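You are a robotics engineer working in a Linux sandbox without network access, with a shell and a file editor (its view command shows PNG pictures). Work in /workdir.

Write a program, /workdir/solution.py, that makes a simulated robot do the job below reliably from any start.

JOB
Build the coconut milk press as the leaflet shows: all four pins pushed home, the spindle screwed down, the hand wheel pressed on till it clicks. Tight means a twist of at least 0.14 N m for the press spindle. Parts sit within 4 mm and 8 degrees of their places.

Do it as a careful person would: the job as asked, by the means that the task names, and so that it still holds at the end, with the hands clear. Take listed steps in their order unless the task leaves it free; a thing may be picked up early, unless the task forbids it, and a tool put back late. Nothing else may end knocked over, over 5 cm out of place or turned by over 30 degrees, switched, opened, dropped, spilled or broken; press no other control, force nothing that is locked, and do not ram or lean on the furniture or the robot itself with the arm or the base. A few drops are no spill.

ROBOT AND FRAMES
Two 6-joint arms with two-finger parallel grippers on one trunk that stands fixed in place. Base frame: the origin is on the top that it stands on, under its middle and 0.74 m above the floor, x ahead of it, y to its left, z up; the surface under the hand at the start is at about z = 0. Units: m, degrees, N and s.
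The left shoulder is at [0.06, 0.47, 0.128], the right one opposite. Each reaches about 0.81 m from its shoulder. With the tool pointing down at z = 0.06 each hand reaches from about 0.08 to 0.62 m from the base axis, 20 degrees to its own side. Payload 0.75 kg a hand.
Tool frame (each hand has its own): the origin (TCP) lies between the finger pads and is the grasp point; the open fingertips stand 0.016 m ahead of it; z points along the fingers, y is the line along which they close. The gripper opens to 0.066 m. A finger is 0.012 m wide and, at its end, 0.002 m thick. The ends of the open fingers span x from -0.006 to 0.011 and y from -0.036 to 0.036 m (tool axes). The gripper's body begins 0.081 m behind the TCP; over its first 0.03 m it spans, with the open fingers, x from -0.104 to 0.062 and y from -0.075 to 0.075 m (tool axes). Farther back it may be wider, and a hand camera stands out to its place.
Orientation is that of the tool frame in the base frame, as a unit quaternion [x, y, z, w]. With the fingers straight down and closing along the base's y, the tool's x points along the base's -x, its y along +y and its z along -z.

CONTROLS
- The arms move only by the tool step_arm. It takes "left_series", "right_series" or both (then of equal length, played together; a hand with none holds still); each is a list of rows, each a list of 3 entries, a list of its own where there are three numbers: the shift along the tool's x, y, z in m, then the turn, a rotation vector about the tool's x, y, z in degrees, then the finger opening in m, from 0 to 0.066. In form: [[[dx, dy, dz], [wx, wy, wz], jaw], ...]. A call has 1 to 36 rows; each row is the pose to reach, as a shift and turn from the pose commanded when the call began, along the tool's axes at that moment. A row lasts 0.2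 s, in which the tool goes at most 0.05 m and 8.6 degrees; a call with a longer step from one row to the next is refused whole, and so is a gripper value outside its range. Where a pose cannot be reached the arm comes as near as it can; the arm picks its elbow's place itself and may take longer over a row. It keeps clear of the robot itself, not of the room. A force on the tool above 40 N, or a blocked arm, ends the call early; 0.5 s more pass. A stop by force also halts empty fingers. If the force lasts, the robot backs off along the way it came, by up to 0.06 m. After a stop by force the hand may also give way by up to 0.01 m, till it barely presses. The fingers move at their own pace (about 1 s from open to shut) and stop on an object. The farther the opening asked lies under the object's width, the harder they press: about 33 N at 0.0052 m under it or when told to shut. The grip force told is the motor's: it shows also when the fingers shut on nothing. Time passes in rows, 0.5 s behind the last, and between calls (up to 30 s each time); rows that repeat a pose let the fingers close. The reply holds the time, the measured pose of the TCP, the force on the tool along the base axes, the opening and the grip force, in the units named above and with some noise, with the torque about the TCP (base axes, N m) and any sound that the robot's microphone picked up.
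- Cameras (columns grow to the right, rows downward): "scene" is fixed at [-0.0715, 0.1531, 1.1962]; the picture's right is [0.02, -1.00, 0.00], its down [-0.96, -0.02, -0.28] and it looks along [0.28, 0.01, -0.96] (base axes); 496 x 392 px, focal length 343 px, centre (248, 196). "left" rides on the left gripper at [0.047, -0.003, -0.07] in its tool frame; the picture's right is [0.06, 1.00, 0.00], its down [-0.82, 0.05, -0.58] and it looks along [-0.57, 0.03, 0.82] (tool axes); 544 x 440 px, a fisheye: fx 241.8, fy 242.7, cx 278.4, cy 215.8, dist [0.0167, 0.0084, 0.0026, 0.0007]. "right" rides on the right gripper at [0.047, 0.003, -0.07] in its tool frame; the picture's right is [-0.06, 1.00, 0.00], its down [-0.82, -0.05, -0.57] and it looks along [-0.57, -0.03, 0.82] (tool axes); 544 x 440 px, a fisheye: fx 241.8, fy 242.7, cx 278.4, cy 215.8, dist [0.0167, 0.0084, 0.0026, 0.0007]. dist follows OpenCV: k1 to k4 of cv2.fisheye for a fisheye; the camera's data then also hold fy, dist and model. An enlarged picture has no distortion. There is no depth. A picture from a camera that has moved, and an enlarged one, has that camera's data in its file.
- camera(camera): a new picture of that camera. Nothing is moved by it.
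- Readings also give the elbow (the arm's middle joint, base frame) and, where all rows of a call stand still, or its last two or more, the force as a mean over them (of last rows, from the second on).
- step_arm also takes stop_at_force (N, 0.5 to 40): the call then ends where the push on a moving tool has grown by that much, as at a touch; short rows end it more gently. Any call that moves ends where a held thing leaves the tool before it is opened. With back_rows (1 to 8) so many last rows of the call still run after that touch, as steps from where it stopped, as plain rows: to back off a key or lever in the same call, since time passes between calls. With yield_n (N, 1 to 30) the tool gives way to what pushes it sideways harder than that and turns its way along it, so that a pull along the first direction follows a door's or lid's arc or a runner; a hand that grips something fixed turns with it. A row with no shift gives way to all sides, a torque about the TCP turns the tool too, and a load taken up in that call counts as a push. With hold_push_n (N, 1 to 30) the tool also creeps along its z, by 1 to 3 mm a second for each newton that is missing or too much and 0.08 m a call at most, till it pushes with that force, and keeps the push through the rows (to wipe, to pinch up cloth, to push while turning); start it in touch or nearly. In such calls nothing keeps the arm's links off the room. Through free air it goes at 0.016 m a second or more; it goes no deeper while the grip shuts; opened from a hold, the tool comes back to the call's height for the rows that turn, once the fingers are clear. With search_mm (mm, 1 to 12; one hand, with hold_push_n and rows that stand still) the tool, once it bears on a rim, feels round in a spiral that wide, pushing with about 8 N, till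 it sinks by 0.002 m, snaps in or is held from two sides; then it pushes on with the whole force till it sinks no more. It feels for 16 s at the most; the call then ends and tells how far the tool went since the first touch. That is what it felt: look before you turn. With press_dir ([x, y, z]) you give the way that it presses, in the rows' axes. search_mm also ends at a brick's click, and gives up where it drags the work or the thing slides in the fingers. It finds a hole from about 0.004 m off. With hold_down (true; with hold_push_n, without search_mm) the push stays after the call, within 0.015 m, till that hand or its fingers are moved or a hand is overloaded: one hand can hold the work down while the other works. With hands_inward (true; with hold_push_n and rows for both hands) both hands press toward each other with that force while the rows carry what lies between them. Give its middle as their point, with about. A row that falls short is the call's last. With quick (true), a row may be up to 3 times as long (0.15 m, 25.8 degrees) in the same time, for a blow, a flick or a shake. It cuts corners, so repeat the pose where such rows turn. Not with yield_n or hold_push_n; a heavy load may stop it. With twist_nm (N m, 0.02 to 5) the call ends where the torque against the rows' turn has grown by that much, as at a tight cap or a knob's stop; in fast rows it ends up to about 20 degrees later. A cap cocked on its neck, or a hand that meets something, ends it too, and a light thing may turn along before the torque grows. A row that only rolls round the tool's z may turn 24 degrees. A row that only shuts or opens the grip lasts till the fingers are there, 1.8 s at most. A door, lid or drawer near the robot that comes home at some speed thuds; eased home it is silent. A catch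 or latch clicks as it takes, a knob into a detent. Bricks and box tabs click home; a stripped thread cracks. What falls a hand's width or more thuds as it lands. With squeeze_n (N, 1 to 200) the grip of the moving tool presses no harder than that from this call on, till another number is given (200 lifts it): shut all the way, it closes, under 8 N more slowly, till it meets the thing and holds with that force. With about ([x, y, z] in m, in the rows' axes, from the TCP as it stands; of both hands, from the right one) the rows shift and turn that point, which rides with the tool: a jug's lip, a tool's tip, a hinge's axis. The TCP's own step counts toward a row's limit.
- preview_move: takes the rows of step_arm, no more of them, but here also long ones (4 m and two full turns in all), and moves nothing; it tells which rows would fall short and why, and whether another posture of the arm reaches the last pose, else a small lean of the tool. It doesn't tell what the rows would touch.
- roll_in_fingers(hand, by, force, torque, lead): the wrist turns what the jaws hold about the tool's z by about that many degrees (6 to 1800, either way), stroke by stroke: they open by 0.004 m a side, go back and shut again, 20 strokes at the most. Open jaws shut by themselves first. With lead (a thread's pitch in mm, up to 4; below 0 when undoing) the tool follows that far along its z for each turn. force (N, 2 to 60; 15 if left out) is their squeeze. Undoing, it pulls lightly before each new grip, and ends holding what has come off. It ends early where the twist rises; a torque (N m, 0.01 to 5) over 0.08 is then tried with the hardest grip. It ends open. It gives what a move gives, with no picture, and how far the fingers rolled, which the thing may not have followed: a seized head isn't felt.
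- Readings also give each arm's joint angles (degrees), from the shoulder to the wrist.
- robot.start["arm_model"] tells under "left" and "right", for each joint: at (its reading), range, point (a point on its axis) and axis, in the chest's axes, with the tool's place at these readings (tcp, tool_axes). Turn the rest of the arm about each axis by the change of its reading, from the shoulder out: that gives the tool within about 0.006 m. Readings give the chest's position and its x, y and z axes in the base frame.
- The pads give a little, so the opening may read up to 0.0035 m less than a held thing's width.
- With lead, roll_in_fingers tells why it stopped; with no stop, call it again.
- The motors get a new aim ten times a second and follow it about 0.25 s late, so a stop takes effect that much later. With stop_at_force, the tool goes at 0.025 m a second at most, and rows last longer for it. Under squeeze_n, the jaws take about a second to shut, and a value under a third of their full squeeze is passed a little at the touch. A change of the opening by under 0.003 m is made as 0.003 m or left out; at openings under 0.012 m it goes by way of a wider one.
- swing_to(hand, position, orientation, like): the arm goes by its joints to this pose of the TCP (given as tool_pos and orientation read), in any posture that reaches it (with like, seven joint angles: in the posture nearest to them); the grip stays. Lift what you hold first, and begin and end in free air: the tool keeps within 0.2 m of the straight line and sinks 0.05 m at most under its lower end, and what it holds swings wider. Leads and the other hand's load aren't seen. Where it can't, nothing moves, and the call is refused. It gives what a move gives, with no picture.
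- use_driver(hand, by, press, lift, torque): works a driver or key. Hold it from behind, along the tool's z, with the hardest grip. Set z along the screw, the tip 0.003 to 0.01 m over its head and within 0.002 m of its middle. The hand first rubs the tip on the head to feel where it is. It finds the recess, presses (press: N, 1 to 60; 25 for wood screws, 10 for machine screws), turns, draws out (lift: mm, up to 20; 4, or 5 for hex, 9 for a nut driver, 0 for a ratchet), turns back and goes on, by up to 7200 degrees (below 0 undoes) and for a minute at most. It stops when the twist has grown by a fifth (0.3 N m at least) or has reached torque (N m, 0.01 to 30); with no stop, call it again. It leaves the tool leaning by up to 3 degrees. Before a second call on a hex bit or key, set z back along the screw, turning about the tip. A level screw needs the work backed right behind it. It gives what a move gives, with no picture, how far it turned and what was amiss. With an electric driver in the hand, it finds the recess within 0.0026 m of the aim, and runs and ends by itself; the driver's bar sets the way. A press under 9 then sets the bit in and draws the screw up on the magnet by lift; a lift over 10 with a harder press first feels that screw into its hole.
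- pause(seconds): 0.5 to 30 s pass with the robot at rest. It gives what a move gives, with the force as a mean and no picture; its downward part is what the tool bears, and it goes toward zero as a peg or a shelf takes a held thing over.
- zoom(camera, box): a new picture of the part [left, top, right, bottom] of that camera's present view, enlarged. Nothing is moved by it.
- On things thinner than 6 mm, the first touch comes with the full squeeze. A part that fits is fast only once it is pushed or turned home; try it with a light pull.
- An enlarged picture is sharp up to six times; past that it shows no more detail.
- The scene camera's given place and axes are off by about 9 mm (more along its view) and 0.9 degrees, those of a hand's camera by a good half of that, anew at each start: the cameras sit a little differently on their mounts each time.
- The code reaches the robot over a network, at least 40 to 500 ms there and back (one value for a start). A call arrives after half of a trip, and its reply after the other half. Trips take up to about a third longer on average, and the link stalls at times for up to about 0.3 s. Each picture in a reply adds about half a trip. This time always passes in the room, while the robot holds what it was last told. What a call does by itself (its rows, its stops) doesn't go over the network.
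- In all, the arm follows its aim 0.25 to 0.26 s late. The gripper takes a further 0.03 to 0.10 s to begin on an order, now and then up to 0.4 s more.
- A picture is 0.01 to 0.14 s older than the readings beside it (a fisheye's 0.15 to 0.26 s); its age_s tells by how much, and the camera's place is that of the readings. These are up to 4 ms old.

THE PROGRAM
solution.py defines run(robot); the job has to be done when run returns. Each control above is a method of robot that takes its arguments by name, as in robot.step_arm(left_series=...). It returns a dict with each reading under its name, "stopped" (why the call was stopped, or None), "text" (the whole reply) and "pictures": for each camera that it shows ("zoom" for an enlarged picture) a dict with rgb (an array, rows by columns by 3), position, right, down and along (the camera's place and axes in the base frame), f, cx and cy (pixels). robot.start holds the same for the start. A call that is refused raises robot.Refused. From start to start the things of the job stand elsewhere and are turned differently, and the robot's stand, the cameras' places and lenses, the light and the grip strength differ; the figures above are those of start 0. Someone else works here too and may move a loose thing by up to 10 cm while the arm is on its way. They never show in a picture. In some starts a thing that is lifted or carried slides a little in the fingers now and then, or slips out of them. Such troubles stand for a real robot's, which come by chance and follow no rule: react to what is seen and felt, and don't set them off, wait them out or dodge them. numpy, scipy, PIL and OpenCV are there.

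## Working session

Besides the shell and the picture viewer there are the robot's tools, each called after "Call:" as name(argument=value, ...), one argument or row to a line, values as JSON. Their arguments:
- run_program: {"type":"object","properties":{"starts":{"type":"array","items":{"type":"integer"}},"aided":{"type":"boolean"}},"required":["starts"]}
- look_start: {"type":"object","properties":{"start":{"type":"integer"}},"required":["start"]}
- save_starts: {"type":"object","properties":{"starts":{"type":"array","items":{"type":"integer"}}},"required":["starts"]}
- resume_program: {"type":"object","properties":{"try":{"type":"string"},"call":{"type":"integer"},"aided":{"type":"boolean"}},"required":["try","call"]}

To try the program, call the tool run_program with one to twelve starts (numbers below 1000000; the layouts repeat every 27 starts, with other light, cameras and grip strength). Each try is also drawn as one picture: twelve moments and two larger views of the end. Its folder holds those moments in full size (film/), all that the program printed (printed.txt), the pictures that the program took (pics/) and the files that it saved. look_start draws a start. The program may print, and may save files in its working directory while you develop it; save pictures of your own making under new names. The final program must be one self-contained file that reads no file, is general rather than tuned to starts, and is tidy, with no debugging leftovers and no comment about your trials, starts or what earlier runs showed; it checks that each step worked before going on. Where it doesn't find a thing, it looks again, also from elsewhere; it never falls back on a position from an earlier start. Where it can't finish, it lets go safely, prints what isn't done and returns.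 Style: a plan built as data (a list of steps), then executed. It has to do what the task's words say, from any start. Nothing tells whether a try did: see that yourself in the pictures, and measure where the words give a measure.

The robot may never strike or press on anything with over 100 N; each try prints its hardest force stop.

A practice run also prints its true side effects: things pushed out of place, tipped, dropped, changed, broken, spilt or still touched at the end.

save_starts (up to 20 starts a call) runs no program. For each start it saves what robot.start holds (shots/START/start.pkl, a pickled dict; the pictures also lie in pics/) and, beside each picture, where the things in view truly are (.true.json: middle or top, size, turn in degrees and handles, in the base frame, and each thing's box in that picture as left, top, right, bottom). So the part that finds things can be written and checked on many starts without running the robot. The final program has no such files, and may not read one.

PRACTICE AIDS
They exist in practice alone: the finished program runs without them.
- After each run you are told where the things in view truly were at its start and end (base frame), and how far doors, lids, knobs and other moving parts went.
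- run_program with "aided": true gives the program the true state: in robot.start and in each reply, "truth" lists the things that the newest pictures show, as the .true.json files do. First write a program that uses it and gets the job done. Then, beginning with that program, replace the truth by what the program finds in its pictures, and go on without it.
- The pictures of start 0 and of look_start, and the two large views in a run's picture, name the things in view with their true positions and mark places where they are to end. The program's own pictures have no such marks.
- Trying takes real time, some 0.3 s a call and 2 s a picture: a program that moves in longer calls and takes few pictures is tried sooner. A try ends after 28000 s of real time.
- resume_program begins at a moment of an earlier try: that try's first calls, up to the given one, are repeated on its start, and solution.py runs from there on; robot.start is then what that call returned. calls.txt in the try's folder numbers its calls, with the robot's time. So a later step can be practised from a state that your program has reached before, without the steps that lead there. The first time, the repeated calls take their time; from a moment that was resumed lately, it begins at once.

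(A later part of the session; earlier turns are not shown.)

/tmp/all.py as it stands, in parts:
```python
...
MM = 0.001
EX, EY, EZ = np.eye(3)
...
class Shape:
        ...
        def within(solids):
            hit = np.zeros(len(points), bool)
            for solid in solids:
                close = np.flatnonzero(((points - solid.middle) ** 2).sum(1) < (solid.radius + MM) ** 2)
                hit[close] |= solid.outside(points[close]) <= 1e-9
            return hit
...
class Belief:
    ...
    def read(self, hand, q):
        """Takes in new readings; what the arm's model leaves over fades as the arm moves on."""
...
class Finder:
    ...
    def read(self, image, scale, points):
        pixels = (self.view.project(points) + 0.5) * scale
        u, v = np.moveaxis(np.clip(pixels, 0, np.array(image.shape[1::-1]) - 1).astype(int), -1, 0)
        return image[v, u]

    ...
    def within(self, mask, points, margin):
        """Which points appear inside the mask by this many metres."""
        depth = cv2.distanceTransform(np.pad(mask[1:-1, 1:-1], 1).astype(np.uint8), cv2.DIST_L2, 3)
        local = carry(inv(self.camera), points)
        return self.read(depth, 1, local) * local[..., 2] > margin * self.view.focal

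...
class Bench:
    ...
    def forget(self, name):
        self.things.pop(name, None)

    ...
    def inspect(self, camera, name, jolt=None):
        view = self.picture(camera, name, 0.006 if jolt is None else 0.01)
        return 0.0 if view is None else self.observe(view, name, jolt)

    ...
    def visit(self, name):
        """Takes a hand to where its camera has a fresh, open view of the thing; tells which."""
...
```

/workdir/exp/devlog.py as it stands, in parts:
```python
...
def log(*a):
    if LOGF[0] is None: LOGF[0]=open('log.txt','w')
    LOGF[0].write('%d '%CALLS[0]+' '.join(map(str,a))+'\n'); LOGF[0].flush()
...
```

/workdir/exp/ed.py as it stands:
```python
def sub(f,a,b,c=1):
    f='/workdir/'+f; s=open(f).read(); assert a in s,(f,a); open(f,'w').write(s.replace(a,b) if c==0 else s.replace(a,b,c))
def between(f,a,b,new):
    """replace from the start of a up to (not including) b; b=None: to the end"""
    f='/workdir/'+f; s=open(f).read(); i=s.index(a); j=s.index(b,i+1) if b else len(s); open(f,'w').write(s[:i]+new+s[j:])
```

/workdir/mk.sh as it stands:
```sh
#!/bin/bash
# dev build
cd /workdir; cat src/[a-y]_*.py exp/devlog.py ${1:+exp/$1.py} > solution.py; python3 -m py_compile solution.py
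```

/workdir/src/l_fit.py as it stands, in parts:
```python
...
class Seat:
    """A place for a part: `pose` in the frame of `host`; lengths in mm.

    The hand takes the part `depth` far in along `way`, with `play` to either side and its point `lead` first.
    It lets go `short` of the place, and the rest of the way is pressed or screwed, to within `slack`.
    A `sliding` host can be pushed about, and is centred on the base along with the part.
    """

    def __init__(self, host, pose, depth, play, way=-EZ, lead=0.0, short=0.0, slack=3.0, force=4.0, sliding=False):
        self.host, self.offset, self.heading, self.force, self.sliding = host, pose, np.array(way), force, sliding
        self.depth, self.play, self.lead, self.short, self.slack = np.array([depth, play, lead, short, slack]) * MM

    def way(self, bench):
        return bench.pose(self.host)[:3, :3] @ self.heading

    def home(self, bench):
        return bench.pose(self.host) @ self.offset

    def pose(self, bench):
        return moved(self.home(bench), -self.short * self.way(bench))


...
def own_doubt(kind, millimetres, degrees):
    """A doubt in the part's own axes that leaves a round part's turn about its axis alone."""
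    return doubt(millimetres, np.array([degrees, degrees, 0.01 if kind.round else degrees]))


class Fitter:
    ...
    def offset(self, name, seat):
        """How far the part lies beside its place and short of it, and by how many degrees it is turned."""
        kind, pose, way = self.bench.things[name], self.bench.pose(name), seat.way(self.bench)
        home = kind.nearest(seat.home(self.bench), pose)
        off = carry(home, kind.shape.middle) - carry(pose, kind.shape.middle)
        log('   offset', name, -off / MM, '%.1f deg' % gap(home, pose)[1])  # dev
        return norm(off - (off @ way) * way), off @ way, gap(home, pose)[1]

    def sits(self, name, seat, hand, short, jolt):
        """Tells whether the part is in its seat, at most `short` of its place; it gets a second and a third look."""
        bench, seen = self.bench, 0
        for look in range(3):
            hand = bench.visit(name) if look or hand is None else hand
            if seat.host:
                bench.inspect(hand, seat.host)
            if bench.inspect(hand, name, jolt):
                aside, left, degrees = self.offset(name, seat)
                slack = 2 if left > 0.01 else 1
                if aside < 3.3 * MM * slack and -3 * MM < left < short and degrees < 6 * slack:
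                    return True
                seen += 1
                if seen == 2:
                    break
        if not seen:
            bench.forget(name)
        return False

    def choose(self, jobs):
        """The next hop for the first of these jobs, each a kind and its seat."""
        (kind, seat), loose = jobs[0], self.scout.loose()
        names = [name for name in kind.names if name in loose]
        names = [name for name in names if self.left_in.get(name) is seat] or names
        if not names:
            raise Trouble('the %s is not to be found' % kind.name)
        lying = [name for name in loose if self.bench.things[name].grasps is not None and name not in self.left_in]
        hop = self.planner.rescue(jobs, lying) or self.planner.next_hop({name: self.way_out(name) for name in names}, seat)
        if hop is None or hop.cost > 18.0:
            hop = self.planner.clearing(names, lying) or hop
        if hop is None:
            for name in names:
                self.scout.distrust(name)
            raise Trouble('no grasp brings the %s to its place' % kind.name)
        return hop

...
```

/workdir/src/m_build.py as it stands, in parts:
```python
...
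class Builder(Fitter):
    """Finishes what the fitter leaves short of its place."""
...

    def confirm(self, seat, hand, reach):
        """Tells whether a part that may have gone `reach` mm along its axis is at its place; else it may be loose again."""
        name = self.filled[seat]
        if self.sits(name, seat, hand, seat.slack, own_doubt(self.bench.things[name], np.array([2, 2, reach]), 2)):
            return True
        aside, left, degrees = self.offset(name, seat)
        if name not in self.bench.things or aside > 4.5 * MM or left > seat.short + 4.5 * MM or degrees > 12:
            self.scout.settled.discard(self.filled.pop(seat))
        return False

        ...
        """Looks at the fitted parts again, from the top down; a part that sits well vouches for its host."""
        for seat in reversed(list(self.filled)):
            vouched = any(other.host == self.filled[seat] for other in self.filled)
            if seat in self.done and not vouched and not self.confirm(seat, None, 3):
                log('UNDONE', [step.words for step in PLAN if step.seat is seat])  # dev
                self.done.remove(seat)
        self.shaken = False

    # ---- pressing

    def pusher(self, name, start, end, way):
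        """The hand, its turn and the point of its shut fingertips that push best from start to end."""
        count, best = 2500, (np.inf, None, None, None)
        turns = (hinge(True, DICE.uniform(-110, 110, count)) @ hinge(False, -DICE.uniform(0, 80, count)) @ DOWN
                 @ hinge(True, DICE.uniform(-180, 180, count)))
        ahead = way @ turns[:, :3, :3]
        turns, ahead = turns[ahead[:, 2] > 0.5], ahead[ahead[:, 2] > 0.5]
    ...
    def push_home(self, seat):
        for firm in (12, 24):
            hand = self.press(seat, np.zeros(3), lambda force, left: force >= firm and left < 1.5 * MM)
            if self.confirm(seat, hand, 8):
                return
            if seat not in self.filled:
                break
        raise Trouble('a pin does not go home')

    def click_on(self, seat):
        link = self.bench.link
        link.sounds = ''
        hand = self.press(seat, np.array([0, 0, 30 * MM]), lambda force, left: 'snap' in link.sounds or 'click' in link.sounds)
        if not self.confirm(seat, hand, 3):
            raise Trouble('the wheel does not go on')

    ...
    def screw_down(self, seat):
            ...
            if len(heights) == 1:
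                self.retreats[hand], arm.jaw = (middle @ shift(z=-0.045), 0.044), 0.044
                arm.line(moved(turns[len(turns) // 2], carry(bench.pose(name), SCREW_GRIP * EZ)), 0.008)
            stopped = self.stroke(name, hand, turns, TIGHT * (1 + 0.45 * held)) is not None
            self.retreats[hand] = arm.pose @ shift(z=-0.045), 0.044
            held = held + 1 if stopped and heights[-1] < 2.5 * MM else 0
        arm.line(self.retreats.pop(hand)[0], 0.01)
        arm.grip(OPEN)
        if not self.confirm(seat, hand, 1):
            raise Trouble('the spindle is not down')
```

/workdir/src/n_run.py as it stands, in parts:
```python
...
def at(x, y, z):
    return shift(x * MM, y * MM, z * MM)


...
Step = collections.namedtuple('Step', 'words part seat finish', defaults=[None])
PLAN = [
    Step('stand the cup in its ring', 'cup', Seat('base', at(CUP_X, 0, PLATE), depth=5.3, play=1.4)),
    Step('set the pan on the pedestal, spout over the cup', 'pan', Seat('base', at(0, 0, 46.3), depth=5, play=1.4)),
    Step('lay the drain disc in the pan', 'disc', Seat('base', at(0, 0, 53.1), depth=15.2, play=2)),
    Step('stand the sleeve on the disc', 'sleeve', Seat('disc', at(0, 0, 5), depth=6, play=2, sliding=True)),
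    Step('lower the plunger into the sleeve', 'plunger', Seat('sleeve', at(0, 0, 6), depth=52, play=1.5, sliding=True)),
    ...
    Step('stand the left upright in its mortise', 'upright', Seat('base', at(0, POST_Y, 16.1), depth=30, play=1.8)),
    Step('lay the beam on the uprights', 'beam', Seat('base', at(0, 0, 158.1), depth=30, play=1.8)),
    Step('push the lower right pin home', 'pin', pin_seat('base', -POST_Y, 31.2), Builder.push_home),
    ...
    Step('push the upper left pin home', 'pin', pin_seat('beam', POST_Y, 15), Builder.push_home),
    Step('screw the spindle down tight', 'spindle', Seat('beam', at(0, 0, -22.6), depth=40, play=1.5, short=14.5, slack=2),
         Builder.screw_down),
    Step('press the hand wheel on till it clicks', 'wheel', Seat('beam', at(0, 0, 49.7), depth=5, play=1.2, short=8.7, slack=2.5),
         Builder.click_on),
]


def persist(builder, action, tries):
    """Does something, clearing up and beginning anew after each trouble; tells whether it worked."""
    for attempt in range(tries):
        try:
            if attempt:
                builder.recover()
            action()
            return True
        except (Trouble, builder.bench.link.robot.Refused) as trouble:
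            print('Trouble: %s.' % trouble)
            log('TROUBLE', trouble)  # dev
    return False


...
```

```bash
cd /workdir && cat > /tmp/e1.py <<'EOF'
exec(open('/workdir/exp/ed.py').read())
between('src/l_fit.py','    A `sliding` host can','        self.depth, self.play','''    A `sliding` host can be pushed about, and is centred on the base along with the part.
    As long as the part is in place, so are its host and the kinds of part that it `secures`.
    """

    def __init__(self, host, pose, depth, play, way=-EZ, lead=0.0, short=0.0, slack=3.0, force=4.0, sliding=False, secures=()):
        self.host, self.offset, self.heading, self.force, self.sliding = host, pose, np.array(way), force, sliding
        self.secures = {host, *secures}
''')
between('src/l_fit.py','    def sits(self','    def choose','''    def within(self, name, seat, short, leniency=1.0):
        """Tells whether the part is believed to be in its seat, at most `short` of its place."""
        aside, left, degrees = self.offset(name, seat)
        leniency *= 2 if left > 0.01 or seat.lead else 1
        return aside < 3.3 * MM * leniency and -3 * MM * leniency < left < short and degrees < 6 * leniency

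    def sits(self, name, seat, hand, short, jolt):
        """Tells whether the part is seen in its seat; it gets a second and a third look."""
        bench, sightings = self.bench, 0
        for look in range(3):
            hand = bench.visit(name) if look or hand is None else hand
            if seat.host:
                bench.inspect(hand, seat.host)
            if bench.inspect(hand, name, jolt):
                if self.within(name, seat, short):
                    return True
                sightings += 1
                if sightings == 2:
                    break
        if not sightings:
            bench.forget(name)
        return False

''')
between('src/m_build.py','    def confirm(self','    # ---- pressing','''    def confirm(self, seat, hand, reach, slack):
        """Tells whether a part that may have gone `reach` mm along its axis is at its place; else it may be loose again."""
        name = self.filled[seat]
        if self.sits(name, seat, hand, slack, own_doubt(self.bench.things[name], np.array([2, 2, reach]), 2)):
            return True
        if name not in self.bench.things or not self.within(name, seat, seat.short + 4.5 * MM, 1.5):
            self.scout.settled.discard(self.filled.pop(seat))
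        return False

    def look_over(self):
        """Looks again, from the top down, at the fitted parts that no other one secures."""
        for seat, name in reversed(list(self.filled.items())):
            secured = any(name.split()[0] in other.secures for other in self.done)
            if seat in self.done and not secured and not self.confirm(seat, None, 3, 0.75 * seat.slack):
                log('UNDONE', [step.words for step in PLAN if step.seat is seat])  # dev
                self.done.remove(seat)
        self.shaken = False

''')
sub('src/m_build.py','self.confirm(seat, hand, 8)','self.confirm(seat, hand, 8, seat.slack)')
sub('src/m_build.py','self.confirm(seat, hand, 3)','self.confirm(seat, hand, 3, seat.slack)')
sub('src/m_build.py','self.confirm(seat, hand, 1)','self.confirm(seat, hand, 1, seat.slack)')
sub('src/n_run.py',"Seat('base', at(0, 0, 158.1), depth=30, play=1.8))","Seat('base', at(0, 0, 158.1), depth=30, play=1.8, secures=['upright']))")
between('src/n_run.py',"    Step('screw the spindle down tight'","    Step('press the hand","""    Step('screw the spindle down tight', 'spindle',
         Seat('beam', at(0, 0, -22.6), depth=40, play=1.5, short=14.5, slack=2, secures=['spindle', 'plunger', 'pan']),
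         Builder.screw_down),
""")
between('src/n_run.py',"    Step('press the hand","]\n\n\ndef persist","""    Step('press the hand wheel on till it clicks', 'wheel',
         Seat('beam', at(0, 0, 49.7), depth=5, play=1.2, short=8.7, slack=2.5), Builder.click_on),
""")
EOF
python3 /tmp/e1.py && ./mk.sh && echo /workdir/runs/031_start6/cp_5.pkl > exp/resume.txt && grep -n "CHECKPOINT" runs/031_start6/log.txt | head -8; cat src/g_motion.py
```

```text
145:84 CHECKPOINT 0 call 84 clock 256.3 cpu 50 rss ['408360']
179:119 CHECKPOINT 1 call 119 clock 320.5 cpu 53 rss ['408360']
210:158 CHECKPOINT 2 call 158 clock 373.9 cpu 55 rss ['408360']
271:229 CHECKPOINT 3 call 229 clock 501.6 cpu 61 rss ['408360']
301:259 CHECKPOINT 4 call 259 clock 539.8 cpu 63 rss ['408360']
384:343 CHECKPOINT 5 call 343 clock 665.9 cpu 71 rss ['408360']
495:517 CHECKPOINT 6 call 517 clock 902.4 cpu 79 rss ['408360']
611:659 CHECKPOINT 7 call 659 clock 1077.1 cpu 88 rss ['408360']


# ---------------------------------------------------------------- moving an arm

OPEN = 0.066
SAG = np.array([0, 0.18, 0.095, 0.53, 0.1, 0])
DRAG, DRAG_LOAD = np.array([0.11, 0.4, 0.4, 0.11, 0.2, 0.17]), np.array([0, 0.085, 0, 0, 0, 0])
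SOFTNESS = np.array([0.33, 0.21, 0.13, 0.67, 0.37, 0.7])


class Trouble(Exception):
    """A step didn't go as planned."""


class Stopped(Trouble):
    """The robot ended a move early."""


class Link:
    """Calls the robot and hands each reply's readings to the belief."""

    def __init__(self, robot, belief):
        self.robot, self.belief, self.sounds = robot, belief, ''
        self.note(robot.start)

    def hear(self, reply):
        self.sounds += str(reply.get('heard') or '')
        return reply

    def note(self, reply):
        self.reply = reply
        for hand in SIDE:
            self.belief.read(hand, read_joints(reply, hand))
        return reply

    def call(self, name, **arguments):
        return self.note(self.hear(getattr(self.robot, name)(**arguments)))


class Arm:
    """Moves an arm's true joints and tool, making up for its sag and friction."""

    def __init__(self, link, hand):
        self.link, self.belief, self.hand = link, link.belief, hand
        self.jaw, self.learnt, self.way = OPEN, np.zeros((2, 6)), np.zeros(6)
        self.aim, self.sure = tool_at(hand, self.order(self.q, self.way)), False

    @property
    def q(self):
        return self.belief.wrist(self.hand)[0]

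    @property
    def pose(self):
        return self.belief.pose(self.hand)

    @property
    def width(self):
        return self.link.reply[self.hand + '_width']

    def order(self, q, way, wrench=0.0):
        """The joint aim that holds the true joints at q, coming this way and pushing with this wrench."""
        weight = weight_torque(self.hand, q)
        lag = way * (DRAG + DRAG_LOAD * np.abs(weight)) + ((1 - way) * self.learnt[0] + (1 + way) * self.learnt[1]) / 2
        push = SOFTNESS * (levers(self.hand, q).T @ (np.zeros(6) + wrench))
        return q - self.belief.error(self.hand, q) - SAG * weight + lag + push

    def solve(self, pose):
        return posture(self.hand, inv(self.belief.value[self.hand, 'mount']) @ pose @ inv(self.belief.value[self.hand]))

    def send(self, orders, **options):
        """Plays joint aims as rows, with more rows where a step is too long."""
        poses = [self.aim]
        for pose in tool_at(self.hand, np.array(orders)):
            start, (metres, degrees) = poses[-1], gap(poses[-1], pose)
            count = int(max(metres / 0.048, degrees / 8.3)) + 1
            poses += [blend(start, pose, (k + 1) / count) for k in range(count)]
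        for first in range(1, len(poses), 36):
            steps = [untwist(inv(self.aim) @ pose) for pose in poses[first:first + 36]]
            rows = [[step[:3].tolist(), np.degrees(step[3:]).tolist(), float(self.jaw)] for step in steps]
            self.play(rows, **options)
            self.aim = poses[first + len(rows) - 1]

    def play(self, rows, **options):
        reply = self.link.call('step_arm', **{self.hand + '_series': rows}, **options)
        if reply['stopped']:
            self.aim, self.sure = read_tool(reply, self.hand), False
            raise Stopped('the %s arm was %s' % (self.hand, reply['stopped']))
        if 'out of reach' in reply['text']:
            self.aim, self.sure = tool_at(self.hand, self.order(self.q, self.way)), False
            raise Trouble('the %s arm fell short of its aim' % self.hand)

    def regain(self):
        """After a stop, swings on the spot, so that the aim is known exactly again."""
        if not self.sure:
            self.learnt[:] = 0
            aim = tool_at(self.hand, self.order(self.q, np.zeros(6)))
            with contextlib.suppress(self.link.robot.Refused):
                self.link.call('swing_to', hand=self.hand, position=aim[:3, 3].tolist(), like=np.insert(self.q, 2, 0).tolist(),
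                               orientation=Rotation.from_matrix(aim[:3, :3]).as_quat().tolist())
                self.aim, self.sure = aim, True

    def follow(self, path, wrench=0.0, **options):
        """Runs through postures, a row each, and eases the joints at the end so that they don't creep on."""
        path = np.vstack([self.q, path])
        orders = []
        for before, q in zip(path, path[1:]):
            self.way = np.tanh((q - before) / 0.03)
            orders.append(self.order(q, self.way, wrench))
        self.send(orders + orders[-1:] * 2 + [self.order(path[-1], 0.3 * self.way, wrench)], **options)

    def travel(self, way):
        """Straight joint moves from one posture to the next, each eased in and out."""
        path = []
        for start, end in zip(way, way[1:]):
            count = int(max(joint_length(self.hand, start, end) / 0.026, np.abs(end - start).max() / 5.5)) + 2
            path += [start + (end - start) * (1 - np.cos(np.pi * (k + 1) / count)) / 2 for k in range(count)]
        self.follow(np.array(path))

    def line(self, pose, pace=0.015, wrench=0.0):
        """A straight move that slows down toward its end; `pace` is the metres of a row."""
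        start, (metres, degrees) = self.pose, gap(self.pose, pose)
        count = int(max(metres / pace, degrees / 5)) + 1
        parts = np.sin(np.arange(1, count + 1) / count * np.pi / 2)
        path = self.solve(np.array([blend(start, pose, part) for part in parts]))
        if leeway(path).min() < -5:
            raise Trouble('the %s arm cannot reach that far' % self.hand)
        self.follow(path, wrench)

    def stir(self, pose, way, radius, force):
        """Presses along `way` while the tool goes once round a small circle about the pose."""
        u = unit(np.cross(way, (0.3, 0.9, 0.2)))
        rounds = [radius * (u * np.cos(a) + np.cross(way, u) * np.sin(a)) for a in np.radians(np.arange(0, 400, 36))]
        self.follow(self.solve(np.array([frame(None, off) @ pose for off in rounds + [np.zeros(3)]])), np.r_[way * force, 0, 0, 0])

    def nudge(self, pose, point, wrench=0.0):
        """One correcting move, by as few joints as will bring the point (tool frame) to its place."""
        now, q = self.pose, self.q
        slope = np.radians(adjoint(frame(None, -now[:3, :3] @ point)) @ levers(self.hand, q))
        weights = np.r_[1, 1, 0.6, 0.05, 0.05, 0.05] / MM
        miss = np.r_[carry(pose, point) - carry(now, point), rotvec(pose[:3, :3] @ now[:3, :3].T)] * weights
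        slope = slope * weights[:, None]
        steps = SUBSETS * np.linalg.solve(SUBSETS[:, :, None] * (slope.T @ slope) * SUBSETS[:, None] + 0.05 * np.eye(6),
                                          (SUBSETS * (slope.T @ miss))[..., None])[..., 0]
        noise = SUBSETS @ ((slope ** 2).sum(0) * 0.05 ** 2)
        step = steps[(((steps @ slope.T - miss) ** 2).sum(1) + noise).argmin()]
        way = np.sign(step)
        self.send([self.order(q + step, way, wrench)] * 3 + [self.order(q + step, 0.3 * way, wrench)])
        return way, q + step - self.q

    def learn(self, way, short):
        for side, moved in enumerate((way < -0.5, way > 0.5)):
            self.learnt[side] += moved * np.clip(0.6 * short, -0.4, 0.4)

    def settle(self, pose, point=np.zeros(3), tolerance=0.5 * MM, tries=10):
        """Corrects the tool in free air till a point that rides with it lies at its place."""
        for k in range(tries):
            miss = (carry(pose, point) - carry(self.pose, point)) * (1, 1, 0.5)
            if norm(miss) < tolerance * (1 + 0.1 * k) and gap(pose, self.pose)[1] < 1.0 + 0.1 * k:
                return
            if k > 2 and norm(miss * (1, 1, 2)) > 4.5 * MM:
                self.learnt[:] = 0
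                raise Trouble('something holds the %s arm up' % self.hand)
            self.learn(*self.nudge(pose, point))

    def grip(self, jaw, **options):
        self.jaw = jaw
        self.play([[[0, 0, 0], [0, 0, 0], float(jaw)]] * 3, **options)

    def relax(self):
        """Lets the joints rest where they are, pressing on nothing."""
        self.send([self.order(self.q, np.zeros(6))] * 2)


SUBSETS = (np.arange(64)[:, None] >> np.arange(6) & 1).astype(float)


# ---------------------------------------------------------------- looking

def fisheye(lens, xy):
    radius = np.linalg.norm(xy, axis=-1, keepdims=True) + 1e-9
    theta = np.arctan(radius)
    bent = theta * (1 + sum(k * theta ** (2 * i + 2) for i, k in enumerate(lens['dist'])))
    return xy * bent / radius * (lens['f'], lens['fy']) + (lens['cx'], lens['cy'])


class Eyes:
    """Takes enlarged pictures of chosen places."""

    def __init__(self, link):
        self.link, self.belief = link, link.belief
        self.lenses = link.robot.start['pictures']
        self.given = {hand: inv(read_tool(link.reply, hand)) @ read_camera(self.lenses[hand]) for hand in SIDE}
        self.given['scene'] = read_camera(self.lenses['scene'])
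        for camera in self.given:
            self.doubt_camera(camera)

    def doubt_camera(self, camera):
        name = camera, 'camera'
        cov = doubt(np.array([4, 4, 8]), 0.6) if camera in SIDE else doubt(np.array([9, 9, 18]), 1.0)
        self.belief.put(name, self.belief.value.get(name, self.given[camera]), cov, camera if camera in SIDE else None)

    def pose(self, camera):
        return self.belief.pose((camera, 'camera'))

    def zoom(self, camera, box):
        height, width = self.lenses[camera]['rgb'].shape[:2]
        box = np.clip(np.round(box), 0, (width, height) * 2).astype(int)
        if min(box[2:] - box[:2]) < 12:
            return None
        picture = self.link.hear(self.link.robot.zoom(camera=camera, box=box.tolist()))['pictures']['zoom']
        if camera in SIDE:
            self.belief.read(camera, posture(camera, read_camera(picture) @ inv(self.given[camera])))
        view = View(picture['rgb'], picture['f'], (picture['cx'] - 0.5, picture['cy'] - 0.5), camera)
        view.readings = dict(self.belief.readings)
        view.widths = {hand: self.link.reply[hand + '_width'] for hand in SIDE}
        return view

    def look(self, camera, points, margin):
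        """A picture that holds the points (base frame) with a margin in metres, as far as the camera sees them."""
        local = carry(inv(self.pose(camera)), points)
        depth = np.maximum(local[:, 2:], 0.02)
        xy, lens = local[:, :2] / depth, self.lenses[camera]
        low, high = np.clip([(xy - margin / depth).min(0), (xy + margin / depth).max(0)], -1.5, 1.5)
        if camera not in SIDE:
            half = max((high - low) / (2.53, 2)) * np.array([1.265, 1])
            corners = ((low + high) / 2 + [-half, half]) * lens['f'] + (lens['cx'], lens['cy'])
            return self.zoom(camera, corners.ravel())
        half = max(max(high - low) / 2, 0.17)
        corners = fisheye(lens, (low + high) / 2 + half * np.array([(-1, -1), (1, -1), (1, 1), (-1, 1)]))
        return self.zoom(camera, [corners[[0, 3], 0].max(), corners[:2, 1].max(), corners[1:3, 0].min(), corners[2:, 1].min()])

    def panorama(self, points, detail=1.1 * MM):
        """The scene camera's view of the points, put together from enlarged pictures."""
        lens, local = self.lenses['scene'], carry(inv(self.pose('scene')), points)
        size, centre = np.array(lens['rgb'].shape[1::-1]), np.array([lens['cx'], lens['cy']])
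        pixels = local[:, :2] / local[:, 2:] * lens['f'] + centre
        pixels = pixels[((pixels > 0) & (pixels < size)).all(1)]
        tile = np.round(size * min(detail * lens['f'] / np.median(local[:, 2]), 1))
        low, high = np.maximum(pixels.min(0) - 4, 0), np.minimum(pixels.max(0) + 4, size)
        scale = size[0] / tile[0]
        rgb = np.zeros((*((high - low) * scale).astype(int)[::-1], 3), np.uint8)
        focal, middle = lens['f'] * scale, (centre - low) * scale - 0.5
        starts = [np.linspace(a, max(a, b - t), int(np.ceil((b - a) / (t - 3)))) for a, b, t in zip(low, high, tile)]
        for corner in np.minimum([(u, v) for u in starts[0] for v in starts[1]], size - tile):
            if (np.abs(pixels - corner - tile / 2) < tile / 2).all(1).any():
                part = self.zoom('scene', np.r_[corner, corner + tile])
                warp = np.c_[np.eye(2) * focal / part.focal, middle - part.centre * focal / part.focal]
                cv2.warpAffine(part.rgb, warp, rgb.shape[1::-1], rgb, borderMode=cv2.BORDER_TRANSPARENT)
        view = View(rgb, focal, middle, 'scene')
        view.readings, view.widths = part.readings, part.widths
        return view
```

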